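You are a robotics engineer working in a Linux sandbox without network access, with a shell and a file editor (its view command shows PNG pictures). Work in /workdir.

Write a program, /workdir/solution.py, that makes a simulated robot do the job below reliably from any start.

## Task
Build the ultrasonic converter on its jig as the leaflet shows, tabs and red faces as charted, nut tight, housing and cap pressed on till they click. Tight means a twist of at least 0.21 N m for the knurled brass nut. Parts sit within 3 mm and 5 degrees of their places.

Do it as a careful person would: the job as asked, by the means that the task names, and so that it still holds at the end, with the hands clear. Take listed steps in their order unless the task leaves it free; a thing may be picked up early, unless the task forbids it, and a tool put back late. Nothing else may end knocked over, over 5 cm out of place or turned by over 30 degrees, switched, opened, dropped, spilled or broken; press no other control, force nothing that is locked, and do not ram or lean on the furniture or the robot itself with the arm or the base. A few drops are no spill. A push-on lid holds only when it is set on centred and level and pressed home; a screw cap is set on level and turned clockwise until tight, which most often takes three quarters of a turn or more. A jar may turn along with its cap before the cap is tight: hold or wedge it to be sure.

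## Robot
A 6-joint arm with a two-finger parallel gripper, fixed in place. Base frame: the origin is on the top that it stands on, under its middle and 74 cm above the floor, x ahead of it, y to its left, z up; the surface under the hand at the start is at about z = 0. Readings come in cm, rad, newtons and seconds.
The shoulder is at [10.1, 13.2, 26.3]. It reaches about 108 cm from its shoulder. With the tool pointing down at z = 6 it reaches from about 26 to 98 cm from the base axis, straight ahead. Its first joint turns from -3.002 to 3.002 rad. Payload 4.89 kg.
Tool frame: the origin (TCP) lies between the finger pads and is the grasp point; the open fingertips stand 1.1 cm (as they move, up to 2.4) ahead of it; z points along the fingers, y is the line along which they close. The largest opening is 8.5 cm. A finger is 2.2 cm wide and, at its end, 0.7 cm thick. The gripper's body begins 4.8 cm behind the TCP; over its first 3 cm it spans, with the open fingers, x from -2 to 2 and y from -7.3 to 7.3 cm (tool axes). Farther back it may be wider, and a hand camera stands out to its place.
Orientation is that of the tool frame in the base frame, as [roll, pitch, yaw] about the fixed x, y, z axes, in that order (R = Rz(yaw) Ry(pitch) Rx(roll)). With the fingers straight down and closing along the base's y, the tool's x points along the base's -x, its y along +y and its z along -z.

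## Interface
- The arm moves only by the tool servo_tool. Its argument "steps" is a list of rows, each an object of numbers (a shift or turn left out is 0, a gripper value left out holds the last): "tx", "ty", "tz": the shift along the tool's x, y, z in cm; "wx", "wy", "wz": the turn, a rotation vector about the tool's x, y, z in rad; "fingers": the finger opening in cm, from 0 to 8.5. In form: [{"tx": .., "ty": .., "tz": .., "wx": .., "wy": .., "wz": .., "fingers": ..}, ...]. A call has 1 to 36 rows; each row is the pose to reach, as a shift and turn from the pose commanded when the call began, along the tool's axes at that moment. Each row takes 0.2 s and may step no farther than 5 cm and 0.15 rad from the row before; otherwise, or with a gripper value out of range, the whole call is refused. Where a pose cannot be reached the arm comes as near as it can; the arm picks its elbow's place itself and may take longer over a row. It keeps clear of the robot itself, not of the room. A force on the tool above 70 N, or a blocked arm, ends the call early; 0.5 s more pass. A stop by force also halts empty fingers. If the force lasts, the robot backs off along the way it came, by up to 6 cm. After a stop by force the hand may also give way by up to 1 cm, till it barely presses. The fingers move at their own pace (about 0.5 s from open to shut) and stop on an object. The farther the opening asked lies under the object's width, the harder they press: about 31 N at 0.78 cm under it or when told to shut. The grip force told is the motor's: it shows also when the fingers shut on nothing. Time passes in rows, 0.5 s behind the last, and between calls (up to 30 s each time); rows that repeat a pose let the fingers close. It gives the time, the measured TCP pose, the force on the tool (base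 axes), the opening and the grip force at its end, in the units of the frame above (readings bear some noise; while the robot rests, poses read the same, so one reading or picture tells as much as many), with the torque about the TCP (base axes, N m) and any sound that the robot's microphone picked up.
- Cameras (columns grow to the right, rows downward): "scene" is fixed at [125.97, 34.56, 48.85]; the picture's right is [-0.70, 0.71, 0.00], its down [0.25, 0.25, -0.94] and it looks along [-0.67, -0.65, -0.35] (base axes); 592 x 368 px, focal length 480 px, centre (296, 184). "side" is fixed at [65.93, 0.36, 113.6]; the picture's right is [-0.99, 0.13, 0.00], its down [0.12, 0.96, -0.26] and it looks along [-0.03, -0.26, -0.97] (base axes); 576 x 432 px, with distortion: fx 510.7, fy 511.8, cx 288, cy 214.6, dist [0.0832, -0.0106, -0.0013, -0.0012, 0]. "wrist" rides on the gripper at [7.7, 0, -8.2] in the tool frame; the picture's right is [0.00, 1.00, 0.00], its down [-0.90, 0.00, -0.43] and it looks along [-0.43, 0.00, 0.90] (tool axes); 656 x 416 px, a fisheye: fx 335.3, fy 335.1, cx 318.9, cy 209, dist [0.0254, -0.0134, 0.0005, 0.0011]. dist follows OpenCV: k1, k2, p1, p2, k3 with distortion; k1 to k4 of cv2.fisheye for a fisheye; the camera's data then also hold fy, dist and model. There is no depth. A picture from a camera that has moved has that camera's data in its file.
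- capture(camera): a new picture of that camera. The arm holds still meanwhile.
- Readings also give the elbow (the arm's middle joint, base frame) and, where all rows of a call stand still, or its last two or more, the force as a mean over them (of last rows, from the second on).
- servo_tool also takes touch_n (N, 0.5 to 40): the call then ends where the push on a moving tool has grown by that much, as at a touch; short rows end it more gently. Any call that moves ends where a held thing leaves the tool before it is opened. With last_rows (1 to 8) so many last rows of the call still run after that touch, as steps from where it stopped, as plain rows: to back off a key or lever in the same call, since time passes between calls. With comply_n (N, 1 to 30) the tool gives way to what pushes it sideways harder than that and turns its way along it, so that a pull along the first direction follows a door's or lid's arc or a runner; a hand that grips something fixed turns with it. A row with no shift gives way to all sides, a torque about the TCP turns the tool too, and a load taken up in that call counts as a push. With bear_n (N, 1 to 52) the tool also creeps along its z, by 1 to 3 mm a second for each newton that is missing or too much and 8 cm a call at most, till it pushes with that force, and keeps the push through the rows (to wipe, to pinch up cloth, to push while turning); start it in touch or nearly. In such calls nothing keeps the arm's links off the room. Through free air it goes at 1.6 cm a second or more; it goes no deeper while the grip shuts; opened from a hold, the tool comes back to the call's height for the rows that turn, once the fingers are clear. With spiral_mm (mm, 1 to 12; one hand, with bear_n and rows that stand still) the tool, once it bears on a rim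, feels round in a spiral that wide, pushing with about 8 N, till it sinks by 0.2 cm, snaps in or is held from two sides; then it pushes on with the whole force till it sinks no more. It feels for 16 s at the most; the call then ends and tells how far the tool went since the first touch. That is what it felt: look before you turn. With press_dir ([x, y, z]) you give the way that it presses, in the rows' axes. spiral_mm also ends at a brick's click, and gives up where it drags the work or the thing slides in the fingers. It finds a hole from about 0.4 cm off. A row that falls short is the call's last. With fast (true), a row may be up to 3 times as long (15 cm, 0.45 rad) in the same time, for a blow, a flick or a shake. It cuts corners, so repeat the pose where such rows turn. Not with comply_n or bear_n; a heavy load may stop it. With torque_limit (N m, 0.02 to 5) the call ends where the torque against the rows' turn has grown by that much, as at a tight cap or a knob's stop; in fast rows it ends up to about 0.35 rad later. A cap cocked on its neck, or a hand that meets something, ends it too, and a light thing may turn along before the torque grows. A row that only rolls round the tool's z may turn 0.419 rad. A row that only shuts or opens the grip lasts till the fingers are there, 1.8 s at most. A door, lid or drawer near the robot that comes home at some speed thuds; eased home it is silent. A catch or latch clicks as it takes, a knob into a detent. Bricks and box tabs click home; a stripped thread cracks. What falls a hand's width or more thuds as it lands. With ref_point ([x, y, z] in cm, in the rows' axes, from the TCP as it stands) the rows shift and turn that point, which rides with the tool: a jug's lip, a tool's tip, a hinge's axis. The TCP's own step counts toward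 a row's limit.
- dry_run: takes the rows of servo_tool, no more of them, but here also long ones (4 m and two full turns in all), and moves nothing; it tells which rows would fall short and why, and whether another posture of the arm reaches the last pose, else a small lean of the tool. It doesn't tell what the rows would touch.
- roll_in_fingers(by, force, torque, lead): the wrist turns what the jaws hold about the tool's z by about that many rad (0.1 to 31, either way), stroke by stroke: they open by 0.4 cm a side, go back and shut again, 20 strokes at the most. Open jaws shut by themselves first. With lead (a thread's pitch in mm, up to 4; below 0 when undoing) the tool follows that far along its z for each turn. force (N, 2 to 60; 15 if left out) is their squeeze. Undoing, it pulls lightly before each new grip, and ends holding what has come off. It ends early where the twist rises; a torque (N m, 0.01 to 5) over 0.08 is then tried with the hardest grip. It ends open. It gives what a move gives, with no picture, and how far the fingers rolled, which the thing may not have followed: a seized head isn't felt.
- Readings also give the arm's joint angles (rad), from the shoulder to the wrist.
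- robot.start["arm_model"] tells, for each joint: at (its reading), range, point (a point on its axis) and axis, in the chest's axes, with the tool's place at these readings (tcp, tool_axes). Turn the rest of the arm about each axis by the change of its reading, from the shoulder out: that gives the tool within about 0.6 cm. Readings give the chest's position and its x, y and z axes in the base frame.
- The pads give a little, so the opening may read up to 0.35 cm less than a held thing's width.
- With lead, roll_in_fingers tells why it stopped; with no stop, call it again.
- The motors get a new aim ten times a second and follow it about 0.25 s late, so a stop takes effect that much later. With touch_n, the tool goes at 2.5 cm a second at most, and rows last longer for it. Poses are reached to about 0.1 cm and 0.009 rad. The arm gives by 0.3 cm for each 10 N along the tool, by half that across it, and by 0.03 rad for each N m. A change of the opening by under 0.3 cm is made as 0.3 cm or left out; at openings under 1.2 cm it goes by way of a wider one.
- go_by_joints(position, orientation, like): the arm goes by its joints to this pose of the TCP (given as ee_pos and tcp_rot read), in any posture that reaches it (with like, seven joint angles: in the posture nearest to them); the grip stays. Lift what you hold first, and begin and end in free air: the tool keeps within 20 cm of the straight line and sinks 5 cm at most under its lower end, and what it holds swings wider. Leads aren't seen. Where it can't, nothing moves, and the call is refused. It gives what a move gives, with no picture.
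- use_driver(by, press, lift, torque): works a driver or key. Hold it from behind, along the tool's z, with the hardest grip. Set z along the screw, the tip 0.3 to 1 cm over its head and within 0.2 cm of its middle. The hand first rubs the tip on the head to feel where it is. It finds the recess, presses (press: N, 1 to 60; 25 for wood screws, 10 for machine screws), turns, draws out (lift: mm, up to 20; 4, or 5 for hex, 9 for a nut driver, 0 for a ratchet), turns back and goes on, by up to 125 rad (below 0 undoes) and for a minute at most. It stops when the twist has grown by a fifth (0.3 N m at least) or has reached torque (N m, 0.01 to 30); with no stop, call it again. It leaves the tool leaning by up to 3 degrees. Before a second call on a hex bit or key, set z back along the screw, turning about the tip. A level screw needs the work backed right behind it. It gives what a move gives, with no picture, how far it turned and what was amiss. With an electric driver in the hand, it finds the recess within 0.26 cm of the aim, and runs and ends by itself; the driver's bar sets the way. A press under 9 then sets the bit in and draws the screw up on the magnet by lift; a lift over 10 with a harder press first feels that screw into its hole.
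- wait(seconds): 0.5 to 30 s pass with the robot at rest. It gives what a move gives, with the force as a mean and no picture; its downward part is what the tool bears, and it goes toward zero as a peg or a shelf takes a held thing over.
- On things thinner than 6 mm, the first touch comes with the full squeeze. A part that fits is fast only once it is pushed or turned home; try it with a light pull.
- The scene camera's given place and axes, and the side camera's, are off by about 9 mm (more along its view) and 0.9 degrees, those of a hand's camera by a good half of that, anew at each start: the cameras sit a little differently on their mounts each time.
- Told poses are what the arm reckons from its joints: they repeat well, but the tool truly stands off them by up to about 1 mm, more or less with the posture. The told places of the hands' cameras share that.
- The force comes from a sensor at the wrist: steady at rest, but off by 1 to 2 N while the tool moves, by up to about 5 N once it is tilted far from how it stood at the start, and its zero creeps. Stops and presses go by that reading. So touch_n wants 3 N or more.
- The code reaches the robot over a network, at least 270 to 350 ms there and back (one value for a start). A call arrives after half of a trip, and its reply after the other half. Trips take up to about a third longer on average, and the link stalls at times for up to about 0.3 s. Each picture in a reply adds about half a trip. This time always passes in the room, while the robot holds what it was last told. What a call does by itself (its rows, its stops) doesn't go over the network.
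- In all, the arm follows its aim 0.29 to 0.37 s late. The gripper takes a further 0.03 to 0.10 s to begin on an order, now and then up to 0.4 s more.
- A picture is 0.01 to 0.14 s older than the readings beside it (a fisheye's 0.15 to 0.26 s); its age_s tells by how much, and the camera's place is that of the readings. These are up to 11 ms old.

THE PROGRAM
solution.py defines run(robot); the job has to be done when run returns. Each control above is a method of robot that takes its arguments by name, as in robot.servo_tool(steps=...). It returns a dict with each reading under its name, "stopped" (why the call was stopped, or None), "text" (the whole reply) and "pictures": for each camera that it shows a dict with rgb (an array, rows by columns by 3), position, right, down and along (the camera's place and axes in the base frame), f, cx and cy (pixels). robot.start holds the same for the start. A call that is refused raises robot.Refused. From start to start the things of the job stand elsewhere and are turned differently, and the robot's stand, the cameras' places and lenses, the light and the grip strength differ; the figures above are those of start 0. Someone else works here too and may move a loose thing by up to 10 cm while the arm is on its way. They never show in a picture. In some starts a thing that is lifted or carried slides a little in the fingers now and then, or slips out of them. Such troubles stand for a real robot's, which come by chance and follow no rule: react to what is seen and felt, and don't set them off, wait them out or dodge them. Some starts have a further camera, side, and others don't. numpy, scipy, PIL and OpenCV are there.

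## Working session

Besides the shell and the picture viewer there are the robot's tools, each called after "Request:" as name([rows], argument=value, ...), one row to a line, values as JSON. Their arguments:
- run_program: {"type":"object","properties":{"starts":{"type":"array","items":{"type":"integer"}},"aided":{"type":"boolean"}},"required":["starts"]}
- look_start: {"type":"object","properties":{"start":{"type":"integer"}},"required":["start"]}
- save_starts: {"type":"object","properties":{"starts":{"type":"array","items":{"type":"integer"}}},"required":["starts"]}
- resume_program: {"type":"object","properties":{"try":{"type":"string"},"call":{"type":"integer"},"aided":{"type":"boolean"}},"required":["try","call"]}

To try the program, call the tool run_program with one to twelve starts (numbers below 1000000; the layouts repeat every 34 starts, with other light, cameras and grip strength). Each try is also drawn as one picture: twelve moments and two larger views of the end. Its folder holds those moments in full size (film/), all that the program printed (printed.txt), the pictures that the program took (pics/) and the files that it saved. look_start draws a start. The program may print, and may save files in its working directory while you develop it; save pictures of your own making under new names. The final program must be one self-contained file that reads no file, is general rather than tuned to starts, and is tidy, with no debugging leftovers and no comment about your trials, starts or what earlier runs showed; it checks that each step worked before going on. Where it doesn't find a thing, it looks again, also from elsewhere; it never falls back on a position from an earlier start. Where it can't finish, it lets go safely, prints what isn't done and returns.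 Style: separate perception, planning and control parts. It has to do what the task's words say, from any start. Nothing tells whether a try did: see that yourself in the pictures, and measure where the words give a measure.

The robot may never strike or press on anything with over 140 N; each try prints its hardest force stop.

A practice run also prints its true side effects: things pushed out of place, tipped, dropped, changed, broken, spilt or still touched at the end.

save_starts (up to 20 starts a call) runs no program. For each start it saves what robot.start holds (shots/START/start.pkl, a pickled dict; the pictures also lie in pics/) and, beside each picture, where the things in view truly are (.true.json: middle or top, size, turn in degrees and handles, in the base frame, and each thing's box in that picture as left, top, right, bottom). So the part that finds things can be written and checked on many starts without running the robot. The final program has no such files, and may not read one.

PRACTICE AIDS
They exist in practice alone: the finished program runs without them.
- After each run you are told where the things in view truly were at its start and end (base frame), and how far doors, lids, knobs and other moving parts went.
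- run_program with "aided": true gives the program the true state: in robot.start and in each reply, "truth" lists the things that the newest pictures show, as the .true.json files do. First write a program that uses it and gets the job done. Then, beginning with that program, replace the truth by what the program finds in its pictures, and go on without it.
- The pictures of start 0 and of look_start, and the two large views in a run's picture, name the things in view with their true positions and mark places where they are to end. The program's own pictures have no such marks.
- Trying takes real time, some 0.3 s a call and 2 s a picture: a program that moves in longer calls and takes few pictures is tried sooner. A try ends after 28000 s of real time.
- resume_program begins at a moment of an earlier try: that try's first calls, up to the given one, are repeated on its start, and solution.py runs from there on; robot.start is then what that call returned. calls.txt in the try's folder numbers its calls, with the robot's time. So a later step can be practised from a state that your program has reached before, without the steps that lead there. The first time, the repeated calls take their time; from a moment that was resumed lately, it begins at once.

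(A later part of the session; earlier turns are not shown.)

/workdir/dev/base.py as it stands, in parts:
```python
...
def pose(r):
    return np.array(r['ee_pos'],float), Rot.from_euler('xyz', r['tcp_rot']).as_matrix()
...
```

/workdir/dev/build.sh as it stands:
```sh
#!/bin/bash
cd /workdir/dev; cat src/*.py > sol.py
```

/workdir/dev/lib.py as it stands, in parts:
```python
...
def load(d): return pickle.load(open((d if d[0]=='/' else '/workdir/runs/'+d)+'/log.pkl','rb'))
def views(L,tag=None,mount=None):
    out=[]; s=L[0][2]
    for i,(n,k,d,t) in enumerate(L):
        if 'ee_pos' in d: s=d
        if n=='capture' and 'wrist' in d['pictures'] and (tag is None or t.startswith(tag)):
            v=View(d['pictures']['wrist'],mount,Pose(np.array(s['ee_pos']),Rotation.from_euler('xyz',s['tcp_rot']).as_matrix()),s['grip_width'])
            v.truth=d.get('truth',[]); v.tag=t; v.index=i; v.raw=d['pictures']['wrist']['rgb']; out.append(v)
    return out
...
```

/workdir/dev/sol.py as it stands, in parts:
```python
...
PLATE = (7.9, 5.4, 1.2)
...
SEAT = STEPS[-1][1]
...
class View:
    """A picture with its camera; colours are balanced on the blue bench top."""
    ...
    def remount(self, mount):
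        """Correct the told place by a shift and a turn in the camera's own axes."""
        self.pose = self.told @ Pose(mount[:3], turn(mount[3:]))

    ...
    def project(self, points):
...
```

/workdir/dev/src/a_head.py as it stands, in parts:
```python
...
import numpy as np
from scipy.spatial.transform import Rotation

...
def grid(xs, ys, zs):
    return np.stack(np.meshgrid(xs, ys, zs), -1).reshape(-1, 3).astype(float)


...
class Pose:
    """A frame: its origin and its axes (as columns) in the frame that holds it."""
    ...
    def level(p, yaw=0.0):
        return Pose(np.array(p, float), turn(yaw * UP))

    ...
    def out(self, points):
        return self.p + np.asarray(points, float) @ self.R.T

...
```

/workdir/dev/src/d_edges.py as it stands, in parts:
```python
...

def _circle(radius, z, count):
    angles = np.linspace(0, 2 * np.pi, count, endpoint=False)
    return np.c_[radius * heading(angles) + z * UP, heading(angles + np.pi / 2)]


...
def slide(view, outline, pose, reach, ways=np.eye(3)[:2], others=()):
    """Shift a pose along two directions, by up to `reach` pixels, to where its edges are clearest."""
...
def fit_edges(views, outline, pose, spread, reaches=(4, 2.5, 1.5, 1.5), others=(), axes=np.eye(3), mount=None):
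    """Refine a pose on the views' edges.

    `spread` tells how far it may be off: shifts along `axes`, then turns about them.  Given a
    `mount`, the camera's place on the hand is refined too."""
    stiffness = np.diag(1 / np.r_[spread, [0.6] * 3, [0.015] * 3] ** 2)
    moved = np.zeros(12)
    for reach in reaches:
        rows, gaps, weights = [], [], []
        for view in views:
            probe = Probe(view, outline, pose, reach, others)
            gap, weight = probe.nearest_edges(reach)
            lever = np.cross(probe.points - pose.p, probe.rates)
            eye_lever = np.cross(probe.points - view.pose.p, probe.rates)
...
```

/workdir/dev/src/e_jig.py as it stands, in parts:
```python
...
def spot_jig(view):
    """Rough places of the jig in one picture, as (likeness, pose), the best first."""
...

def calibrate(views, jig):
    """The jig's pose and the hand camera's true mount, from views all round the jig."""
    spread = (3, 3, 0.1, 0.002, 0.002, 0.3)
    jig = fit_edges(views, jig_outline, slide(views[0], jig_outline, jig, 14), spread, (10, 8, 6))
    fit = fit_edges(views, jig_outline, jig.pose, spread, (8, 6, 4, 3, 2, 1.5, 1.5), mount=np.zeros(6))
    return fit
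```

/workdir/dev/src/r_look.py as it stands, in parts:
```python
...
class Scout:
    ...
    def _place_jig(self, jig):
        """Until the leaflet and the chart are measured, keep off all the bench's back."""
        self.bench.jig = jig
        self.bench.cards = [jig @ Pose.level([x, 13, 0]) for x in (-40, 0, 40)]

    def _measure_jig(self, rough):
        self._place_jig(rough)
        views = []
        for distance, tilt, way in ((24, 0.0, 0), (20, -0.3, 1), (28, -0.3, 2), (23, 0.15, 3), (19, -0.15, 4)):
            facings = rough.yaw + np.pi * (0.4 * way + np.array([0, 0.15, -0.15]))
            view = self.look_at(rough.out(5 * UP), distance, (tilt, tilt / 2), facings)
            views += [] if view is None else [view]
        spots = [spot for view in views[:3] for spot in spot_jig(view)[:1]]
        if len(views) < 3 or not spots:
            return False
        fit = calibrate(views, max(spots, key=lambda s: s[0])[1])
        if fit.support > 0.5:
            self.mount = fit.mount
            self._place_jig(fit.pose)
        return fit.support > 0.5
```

View /workdir/v/a.png

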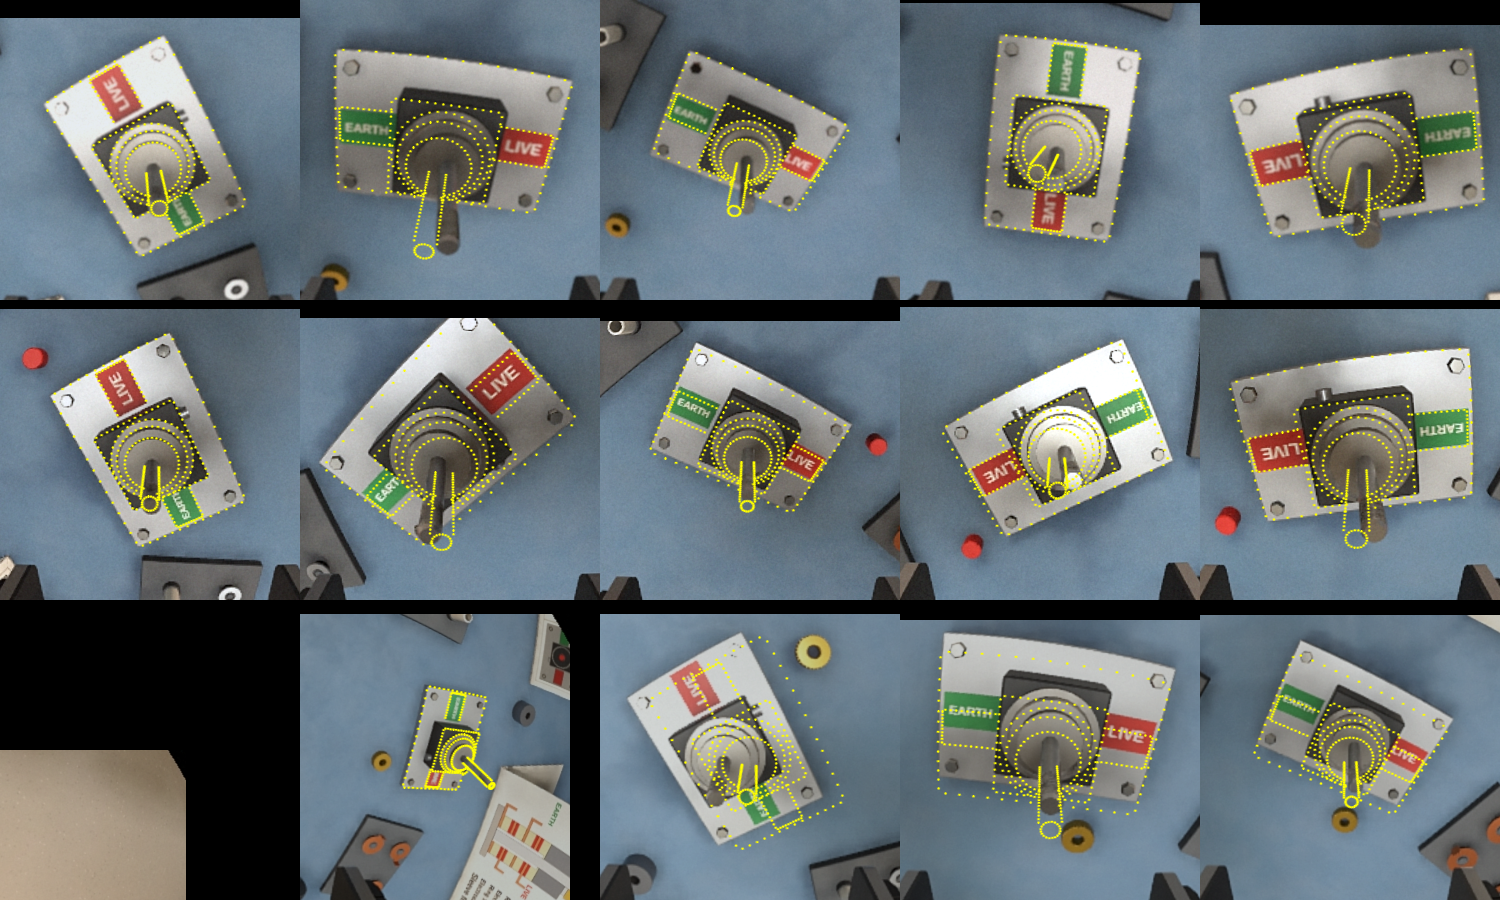

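```bash
cd /workdir/dev; python - <<'EOF'
p='src/e_jig.py'; s=open(p).read()
a=s.index("def calibrate")
s=s[:a]+'''def calibrate(views):
    """The jig's pose and the hand camera's true mount from views all round the jig, or None."""
    marks = np.vstack([grid([-7, 7], [-5, 5], PLATE[2]), [[0, 0, SEAT]]])
    sightings = []
    for view in views:
        for _, rough in spot_jig(view)[:1]:
            fit = fit_edges([view], jig_outline, slide(view, jig_outline, rough, 10),
                            (1, 1, 1, 0.02, 0.02, 0.1), (8, 6, 4, 3, 2, 1.5))
            if fit.support > 0.45:
                sightings.append((view, view.project(fit.pose.out(marks)), fit.pose))
    if len(sightings) < 3:
        return None

    def misfit(values):
        jig, mount = Pose.level([values[0], values[1], 0], values[2]), values[3:]
        for view, _, _ in sightings:
            view.remount(mount)
        return np.concatenate([(view.project(jig.out(marks)) - pixels).ravel() for view, pixels, _ in sightings]
                              + [mount / MOUNT_SPREAD])

    first = sightings[0][2]
    values = least_squares(misfit, np.r_[first.p[:2], first.yaw, np.zeros(6)], loss="soft_l1").x
    misfit(values)
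    return fit_edges([view for view, _, _ in sightings], jig_outline, Pose.level([values[0], values[1], 0], values[2]),
                     (1, 1, 0.03, 0.001, 0.001, 0.1), (4, 3, 2, 1.5, 1.5), mount=values[3:])


'''
open(p,'w').write(s)
p='src/d_edges.py'; s=open(p).read()
s=s.replace("np.r_[spread, [0.6] * 3, [0.015] * 3]","np.r_[spread, MOUNT_SPREAD]").replace("def _circle(","MOUNT_SPREAD = np.array([0.6, 0.6, 0.6, 0.015, 0.015, 0.015])\n\n\ndef _circle(")
open(p,'w').write(s)
p='src/a_head.py'; s=open(p).read()
s=s.replace("from scipy.spatial","from scipy.optimize import least_squares\nfrom scipy.spatial")
open(p,'w').write(s)
p='src/r_look.py'; s=open(p).read()
a=s.index("        spots = [spot")
s=s[:a]+'''        fit = calibrate(views)
        if fit is None or fit.support < 0.55:
            return False
        self.mount = fit.mount
        self._place_jig(fit.pose)
        return True


'''
open(p,'w').write(s)
EOF
./build.sh; cat > t4.py <<'EOF'
from lib import *
for s in range(12):
    L=load(f'013_start{s}'); V=views(L,'jig')
    V=V[-5:]; t=time.time()
    f=calibrate(V); print(s,round(f.support,2),f.mount*[1,1,1,100,100,100],f.pose.p,np.degrees(f.pose.yaw).round(2),'per view',np.array([fit_edges([v],jig_outline,f.pose,(1,1,.001,.001,.001,.1),(2,1.5)).pose.p[:2]-f.pose.p[:2] for v in V]).std(0).round(3)*10,round(time.time()-t,1))
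L=load('013_start7')
for k,p in L[0][2]['pictures'].items(): print(k,[(round(a,2),b.p.round()) for a,b in spot_jig(View(p))])
for n,k,d,t in L[:9]: print(n,d.get('ee_pos'),d.get('stopped'),d['text'][:0])
EOF
python t4.py
```

```text
0 0.82 [ 0.   -0.21  0.44 -1.12  0.62 -0.21] [ 51.05 -27.55  -0.02] 179.98 per view [0.06 0.19] 1.8
1 0.79 [ 0.09  0.25 -0.6  -0.37 -0.29  1.  ] [ 27.6  -38.91  -0.  ] -90.32 per view [0.02 0.01] 1.8
2 0.76 [-0.41 -0.2   0.12  0.18 -0.17 -0.2 ] [ 27.46 -48.94   0.  ] -89.68 per view [0.09 0.02] 1.6
3 0.85 [-0.11  0.16 -0.16 -0.52 -0.63  1.23] [ 51.11 -27.65  -0.03] 179.76 per view [0.1  0.14] 2.0
4 0.83 [ 0.12 -0.03  1.11 -0.52 -0.85  0.26] [ 27.48 -53.9   -0.02] -90.29 per view [0.05 0.02] 1.8
5 0.88 [-0.08  0.37 -0.06 -1.07  0.12 -0.27] [ 50.95 -27.46  -0.02] -179.73 per view [0.07 0.03] 2.0
6 0.83 [ 0.05  0.17  0.48  0.24  0.85 -0.7 ] [ 27.44 -49.1   -0.03] -89.51 per view [0.06 0.09] 1.9
7 0.85 [ 0.31  0.52 -0.77 -0.51  0.85 -0.58] [15.3  54.16 -0.01] 44.82 per view [0.02 0.04] 1.9
8 0.79 [ 0.2   0.27 -0.18  0.22  0.11 -1.13] [ 17.43 -53.93   0.01] -89.42 per view [0.08 0.13] 1.8
9 0.82 [0.12 0.18 0.5  0.48 0.59 0.34] [ 27.37 -53.9   -0.  ] -90.15 per view [0.1  0.03] 1.9
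10 0.83 [-0.27 -0.67 -0.16 -0.8   0.23 -1.15] [ 27.59 -48.94  -0.01] -89.79 per view [0.13 0.06] 1.9
11 0.83 [-0.01 -0.2   1.13 -0.51 -0.49  0.46] [55.47 16.58  0.04] -135.23 per view [0.09 0.08] 1.9
scene [(0.78, array([11., 53.,  0.])), (0.68, array([-25.,  46.,   0.])), (0.61, array([-3., 30.,  0.])), (0.56, array([-24.,  76.,   0.]))]
wrist [(0.85, array([14., 53.,  0.])), (0.74, array([15., 51.,  0.])), (0.62, array([ 1., 31.,  0.])), (0.58, array([-4., 30.,  0.]))]
side [(0.94, array([15., 54.,  0.])), (0.94, array([15., 54.,  0.])), (0.69, array([ 2., 32.,  0.])), (0.61, array([ 5., 35.,  0.]))]
start [-19.95, 41.78, 34.82] None 
servo_tool [-3.84, 42.86, 35.33] None 
servo_tool [-3.38, 42.79, 35.36] None 
servo_tool [43.85, -0.08, 33.99] None 
capture None None 
servo_tool [33.03, -26.95, 34.24] None 
capture None None 
servo_tool [9.33, -37.83, 34.3] None 
servo_tool [33.02, 26.79, 34.27] None 
```

```bash
cd /workdir/dev; python - <<'EOF'
from lib import *
L=load('013_start7')
for n,k,d,t in L[:4]: print(n,d.get('ee_pos'),d['joint angles'],len(k.get('steps',[])),[l[:300] for l in d['text'].split('\n') if l.split(':')[0] not in ('time_s','ee_pos','tcp_rot','contact_force','wrist_torque','grip_width','grip_force','joint angles','elbow','chest position','chest axes','truth')])
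for s in range(34):
    st=pickle.load(open(f'/workdir/shots/{s}/start.pkl','rb')); print(s,np.delete(st['joint angles'],2).round(1),end='; ')
import collections
C=collections.Counter()
for s in range(12):
    for n,k,d,t in load(f'013_start{s}'):
        for l in d.get('text','').split('\n'):
            if 'short' in l or 'reach' in l: print(s,t,d.get('ee_pos'),l[:200])
EOF
```

```text
start [-19.95, 41.78, 34.82] [1.85, -0.016, 0.0, 1.838, 1.822, 1.571, 1.85] 0 []
servo_tool [-3.84, 42.86, 35.33] [1.468, -0.199, 0.0, 2.009, 1.892, 1.539, 0.841] 12 ["out of reach, approached as far as the arm can: row 6 (row 6: the arm would meet the robot's body; short by 3.3 cm and 0.14 rad)", "joints allow a turn about the tool's z of: [2.094, -3.84]"]
servo_tool [-3.38, 42.79, 35.36] [1.457, -0.202, 0.0, 2.012, 1.888, 1.538, 0.813] 7 ["out of reach, approached as far as the arm can: row 1 (row 1: the arm would meet the robot's body; short by 2.7 cm and 0.122 rad)", "joints allow a turn about the tool's z of: [2.094, -3.84]"]
servo_tool [43.85, -0.08, 33.99] [-0.421, -0.429, 0.0, 2.232, 1.981, 1.489, -0.407] 27 ["joints allow a turn about the tool's z of: [3.316, -2.618]"]
0 [-0.3 -0.1  2.   1.9  1.6 -0.3]; 1 [-0.7 -0.1  2.   1.9  1.6 -0.7]; 2 [-2.   0.2  1.6  1.8  1.6 -2. ]; 3 [-0.9 -0.3  1.9  1.6  1.6 -0.9]; 4 [-2.1  0.7  0.9  1.6  1.6 -2.1]; 5 [-1.5 -0.   1.8  1.8  1.6 -1.5]; 6 [-1.8 -0.1  1.9  1.8  1.6 -1.8]; 7 [ 1.8 -0.   1.8  1.8  1.6  1.8]; 8 [-2.   0.7  0.8  1.5  1.6 -2. ]; 9 [-0.8  0.   1.7  1.7  1.6 -0.8]; 10 [-0.6 -0.1  1.9  1.8  1.6 -0.6]; 11 [0.  0.1 1.6 1.7 1.6 0. ]; 12 [-1.5  0.   1.7  1.7  1.6 -1.5]; 13 [-1.7  0.1  1.7  1.8  1.6 -1.7]; 14 [-0.9  0.   1.8  1.8  1.6 -0.9]; 15 [-0.8 -0.2  2.   1.8  1.6 -0.8]; 16 [1.2 0.  1.7 1.7 1.6 1.2]; 17 [-1.5  0.2  1.7  1.8  1.6 -1.5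]; 18 [-1.6  0.2  1.6  1.8  1.6 -1.6]; 19 [-2.   0.7  0.8  1.5  1.6 -2. ]; 20 [-0.4  0.   1.8  1.9  1.6 -0.4]; 21 [-1.4 -0.1  2.   1.8  1.6 -1.4]; 22 [-0.  -0.   1.9  1.8  1.6 -0. ]; 23 [-1.9  0.7  0.8  1.5  1.6 -1.9]; 24 [-2.   0.7  0.7  1.5  1.6 -2. ]; 25 [-1.   0.1  1.6  1.7  1.6 -1. ]; 26 [-0.3  0.   1.7  1.7  1.6 -0.3]; 27 [-1.  -0.2  1.9  1.7  1.6 -1. ]; 28 [ 0.2 -0.1  1.8  1.7  1.6  0.2]; 29 [ 0.3 -0.2  1.9  1.7  1.6  0.3]; 30 [-0.6 -0.3  2.   1.7  1.6 -0.6]; 31 [-2.   0.2  1.5  1.7  1.6 -2. ]; 32 [-1.9 -0.1  1.8  1.7  1.6 -1.9]; 33 [-2.   0.1  1.6  1.7  1.6 -2. ]; 2 jig [9.9, -42.08, 31.6] out of reach, approached as far as the arm can: row 9 (row 9: the arm would meet the robot's body; short by 1.3 cm and 0.07 rad)
2 jig [8.31, 41.82, 34.47] out of reach, approached as far as the arm can: row 12 (row 12: the arm would meet the robot's body; short by 0.9 cm and 0.017 rad)
2 jig [7.57, 41.71, 34.46] out of reach, approached as far as the arm can: row 1 (row 1: the arm would meet the robot's body; short by 3.5 cm and 0.087 rad)
7 jig [-3.84, 42.86, 35.33] out of reach, approached as far as the arm can: row 6 (row 6: the arm would meet the robot's body; short by 3.3 cm and 0.14 rad)
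7 jig [-3.38, 42.79, 35.36] out of reach, approached as far as the arm can: row 1 (row 1: the arm would meet the robot's body; short by 2.7 cm and 0.122 rad)
7 jig [9.33, -37.83, 34.3] out of reach, approached as far as the arm can: row 7 (row 7: the arm would meet the robot's body; short by 3.3 cm and 0.087 rad)
7 survey [-1.82, 38.77, 27.73] out of reach, approached as far as the arm can: row 7 (row 7: the arm would meet the robot's body; short by 1.1 cm and 0.017 rad)
7 survey [-1.82, 38.8, 27.71] out of reach, approached as far as the arm can: row 1 (row 1: the arm would meet the robot's body; short by 4.1 cm and 0.035 rad)
7 survey [-1.82, 38.79, 27.71] out of reach, approached as far as the arm can: row 1 (row 1: the arm would meet the robot's body; short by 3.0 cm and 0.122 rad)
7 survey [-1.82, 38.79, 27.71] out of reach, approached as far as the arm can: row 1 (row 1: the arm would meet the robot's body; short by 4.4 cm and 0.122 rad)
```

```bash
cd /workdir; ls; ls dev dev/src; wc -l dev/src/*.py; cat dev/build.sh; cat dev/src/a_head.py dev/src/b_sizes.py
```

```text
dev
pics
runs
shots
solution.py
start0
v
dev:
base.py
build.sh
cam0.py
dev_wrap.py
exp1.py
exp1a.py
exp1b.py
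exp1c.py
exp2.py
fit0.py
jig0.pkl
jig1.pkl
jigs.pkl
lib.py
m1.py
m2.py
m3.py
m4.py
m5.py
m6.py
mont.py
part0.py
pr.sh
sol.py
src
t1.py
t2.py
t3.py
t4.py
tags.py
truth0.py

dev/src:
a_head.py
b_sizes.py
c_view.py
d_edges.py
e_jig.py
m_arm.py
n_grasp.py
p_control.py
r_look.py
   91 dev/src/a_head.py
  187 dev/src/b_sizes.py
  135 dev/src/c_view.py
  122 dev/src/d_edges.py
  100 dev/src/e_jig.py
  165 dev/src/m_arm.py
  158 dev/src/n_grasp.py
   56 dev/src/p_control.py
   61 dev/src/r_look.py
 1075 total
#!/bin/bash
cd /workdir/dev; cat src/*.py > sol.py
"""Build the ultrasonic converter on its jig.

The file has five parts: the sizes of the things, perception (pictures to
places), planning (places to arm poses and paths), control (poses to robot
calls), and the job, which goes through the leaflet's steps and checks each.

Lengths are in cm, angles in rad, forces in N.  The jig's frame has its origin
on the bench under the bolt, x towards LIVE (right) and y towards the leaflet.
"""
from dataclasses import dataclass, field, replace
from functools import lru_cache

import cv2
import numpy as np
from scipy.optimize import least_squares
from scipy.spatial.transform import Rotation

UP = np.array([0.0, 0.0, 1.0])


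class Trouble(Exception):
    """A step did not work out."""


def unit(v):
    v = np.asarray(v, float)
    return v / (np.linalg.norm(v, axis=-1, keepdims=True) + 1e-12)


def turn(rotvec):
    return Rotation.from_rotvec(rotvec).as_matrix()


def heading(angle):
    """Level unit vector(s) at this angle from the x axis."""
    return np.stack([np.cos(angle), np.sin(angle), np.zeros_like(angle, float)], -1)


def bearing(v):
    return np.arctan2(v[1], v[0])


def wrap(angle):
    return (angle + np.pi) % (2 * np.pi) - np.pi


def level_gap(a, b):
    return float(np.hypot(a[0] - b[0], a[1] - b[1]))


def grid(xs, ys, zs):
    return np.stack(np.meshgrid(xs, ys, zs), -1).reshape(-1, 3).astype(float)


@dataclass
class Pose:
    """A frame: its origin and its axes (as columns) in the frame that holds it."""
    p: np.ndarray
    R: np.ndarray = field(default_factory=lambda: np.eye(3))

    @staticmethod
    def level(p, yaw=0.0):
        return Pose(np.array(p, float), turn(yaw * UP))

    @property
    def yaw(self):
        return bearing(self.R[:, 0])

    @property
    def axis(self):
        return self.R[:, 2]

    def out(self, points):
        return self.p + np.asarray(points, float) @ self.R.T

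    def into(self, points):
        return (np.asarray(points, float) - self.p) @ self.R

    def __matmul__(self, other):
        return Pose(self.out(other.p), self.R @ other.R)

    def inverse(self):
        return Pose(-self.p @ self.R, self.R.T)

    def shifted(self, by):
        return Pose(self.p + by, self.R)

    def angle_to(self, other):
        return float(Rotation.from_matrix(self.R.T @ other.R).magnitude())


# ----------------------------------------------------------------------------
# The things
# ----------------------------------------------------------------------------

# The jig: plate, labels and block as half sizes and height; the round steps of
# the front mass as radius and height.
PLATE = (7.9, 5.4, 1.2)
LABEL = (3.6, 7.6, 1.3)
BLOCK = (3.25, 3.25, 4.17)
STEPS = ((3.0, 4.8), (2.55, 5.2), (1.89, 6.0))
SEAT = STEPS[-1][1]
BOLT_RADIUS, BOLT_TIP_RADIUS, BOLT_TOP = 0.485, 0.39, 13.01

BOARD = (9.2, 6.2, 1.0)     # half length, half width, height
PEG_LEVEL = 2.0             # the parts on a board rest this high
TAB = (2.4, 0.5, 1.2)       # an electrode's tab: reach, half width, height
CONNECTOR = (0.7, 1.3)      # on the housing: radius, length
CARD = (21.0, 26.5, 0.47)   # leaflet and chart: half width, height, lean


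@dataclass(frozen=True)
class Kind:
    """A round part.  `grip` is the height of the fingertips over its foot when it is held."""
    name: str
    radius: float
    bore: float
    height: float
    grip: float
    two_way: bool = False


SLEEVE = Kind("sleeve", 0.7, 0.53, 2.9, 1.6, two_way=True)
ELECTRODE = Kind("electrode", 1.9, 0.75, 0.1, -0.3)
RING = Kind("piezo ring", 1.9, 0.75, 0.65, 0.05)
MASS = Kind("back mass", 1.9, 0.55, 2.2, 0.5, two_way=True)
WASHER = Kind("washer", 1.2, 0.55, 0.25, -0.25, two_way=True)
NUT = Kind("nut", 1.4, 0.5, 1.2, 0.25, two_way=True)
HOUSING = Kind("housing", 2.85, 2.6, 9.0, 5.4)
CAP = Kind("cap", 0.9, 0.0, 1.6, 0.4)


@dataclass
class Box:
    pose: Pose
    half: np.ndarray

    @staticmethod
    def between(frame, low, high):
        low, high = np.array(low, float), np.array(high, float)
        return Box(frame @ Pose((low + high) / 2), (high - low) / 2)

    def distance(self, points):
        return _outside(np.abs(self.pose.into(points)) - self.half)

    def hides(self, eye, points, margin=0.0):
        return crosses_box(self.pose.into(eye), self.pose.into(points), -self.half - margin, self.half + margin)


@dataclass
class Cylinder:
    pose: Pose
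    radius: float
    half: float

    @staticmethod
    def between(frame, radius, low, high):
        return Cylinder(frame @ Pose((low + high) / 2 * UP), radius, (high - low) / 2)

    def distance(self, points):
        local = self.pose.into(points)
        return _outside(np.stack([np.hypot(local[..., 0], local[..., 1]) - self.radius,
                                  np.abs(local[..., 2]) - self.half], -1))

    def hides(self, eye, points, margin=0.0):
        start = self.pose.into(eye)
        step = self.pose.into(points) - start
        a = (step[..., :2] ** 2).sum(-1) + 1e-12
        b = step[..., :2] @ start[:2] / a
        root = np.sqrt(np.maximum(b * b - (start[:2] @ start[:2] - (self.radius + margin) ** 2) / a, 0))
        rate = np.where(np.abs(step[..., 2]) < 1e-9, 1e-9, step[..., 2])
        middle, half = -start[2] / rate, (self.half + margin) / np.abs(rate)
        enter, leave = np.maximum(-b - root, middle - half), np.minimum(-b + root, middle + half)
        return (enter < leave) & (enter < 1) & (leave > 0)


def crosses_box(start, ends, low, high):
    """Whether the lines from one point to many others pass through a box."""
    step = ends - start
    step = np.where(np.abs(step) < 1e-9, 1e-9, step)
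    a, b = (low - start) / step, (high - start) / step
    enter, leave = np.minimum(a, b).max(-1), np.maximum(a, b).min(-1)
    return (enter < leave) & (enter < 1) & (leave > 0)


def in_sight(eye, points, solids, margin=0.0):
    """Which points no solid hides from the eye."""
    seen = np.ones(np.shape(points)[:-1], bool)
    for solid in solids:
        seen &= ~solid.hides(eye, points, margin)
    return seen


def _outside(excess):
    return np.linalg.norm(np.maximum(excess, 0), axis=-1) + np.minimum(excess.max(-1), 0)


@dataclass(eq=False)
class Thing:
    """A part and where it is.  Its frame lies in the middle of its round body; z points to a
    ring's red face, the housing's connector or the cap's top; x points to an electrode's tab."""
    kind: Kind
    pose: Pose

    @property
    def lying(self):
        return abs(self.pose.axis[2]) < 0.5

    @property
    def foot(self):
        """The height of its lowest point."""
        rise = abs(self.pose.axis[2])
        return self.pose.p[2] - rise * self.kind.height / 2 - np.sqrt(max(1 - rise ** 2, 0)) * self.kind.radius

    def at(self, pose):
        return Thing(self.kind, pose)

    def solids(self):
        half = self.kind.height / 2
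        solids = [Cylinder(self.pose, self.kind.radius, half)]
        if self.kind is ELECTRODE:
            solids.append(Box.between(self.pose, (TAB[0] - 0.5, -TAB[1], 0), (TAB[0], TAB[1], TAB[2])))
        if self.kind is HOUSING:
            solids.append(Cylinder.between(self.pose, CONNECTOR[0], half, half + CONNECTOR[1]))
        return solids


# The stand of the robot: its plate, its foot and its post.
STAND = [Box.between(Pose(np.zeros(3)), (-12, -22, 7), (15.5, 13, 10)),
         Cylinder.between(Pose(np.zeros(3)), 10, 0, 7),
         Cylinder.between(Pose(np.array([-8, -17.5, 0])), 3.5, 10, 120)]


def jig_solids(jig):
    solids = [Box.between(jig, (-x, -y, 0), (x, y, z)) for x, y, z in (PLATE, BLOCK)]
    return solids + [Cylinder.between(jig, r, 0, z) for r, z in STEPS + ((BOLT_RADIUS, BOLT_TOP),)]


@dataclass
class Bench:
    """What is known to stand on the bench."""
    jig: Pose = None
    boards: list = field(default_factory=list)
    cards: list = field(default_factory=list)
    loose: list = field(default_factory=list)
    built: list = field(default_factory=list)

    def solids(self, without=None):
        x, y, z = BOARD
        width, height, lean = CARD
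        solids = [] if self.jig is None else jig_solids(self.jig)
        solids += [Box.between(board, (-x, -y, 0), (x, y, z)) for board in self.boards]
        for card in self.cards:
            face = card @ Pose(np.zeros(3), turn([-lean, 0, 0]))
            solids.append(Box.between(face, (-width, 0, 0), (width, 20, height / np.cos(lean))))
        for thing in self.loose + self.built:
            solids += [] if thing is without else thing.solids()
        return solids


def fingertip(opening):
    """How far the fingertips stand ahead of the TCP."""
    return float(np.interp(opening, [0, 1.35, 2.55, 3.8, 5.1, 6.0, 7.3, 8.5],
                           [2.40, 2.43, 2.38, 2.27, 2.07, 1.90, 1.55, 1.10]))


def finger_boxes(opening):
    """Pads, finger backs, links and body of the gripper, as boxes in the tool frame."""
    tip, half = fingertip(opening), opening / 2
    right = [((-1.1, half, tip - 3.8), (1.1, half + 0.7, tip)),
             ((-0.8, half + 0.6, tip - 3.8), (0.8, half + 1.5, tip - 0.6)),
             ((-1.4, half, tip - 5.6), (1.4, half + 3.0, tip - 3.8)),
             ((-2.0, 0.0, -9.0), (2.0, max(6.4, half + 3.1), -4.8))]
    boxes = [(np.array(low), np.array(high)) for low, high in right]
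    flip = np.array([1, -1, 1])
    return boxes + [(np.minimum(a * flip, b * flip), np.maximum(a * flip, b * flip)) for a, b in boxes]
```

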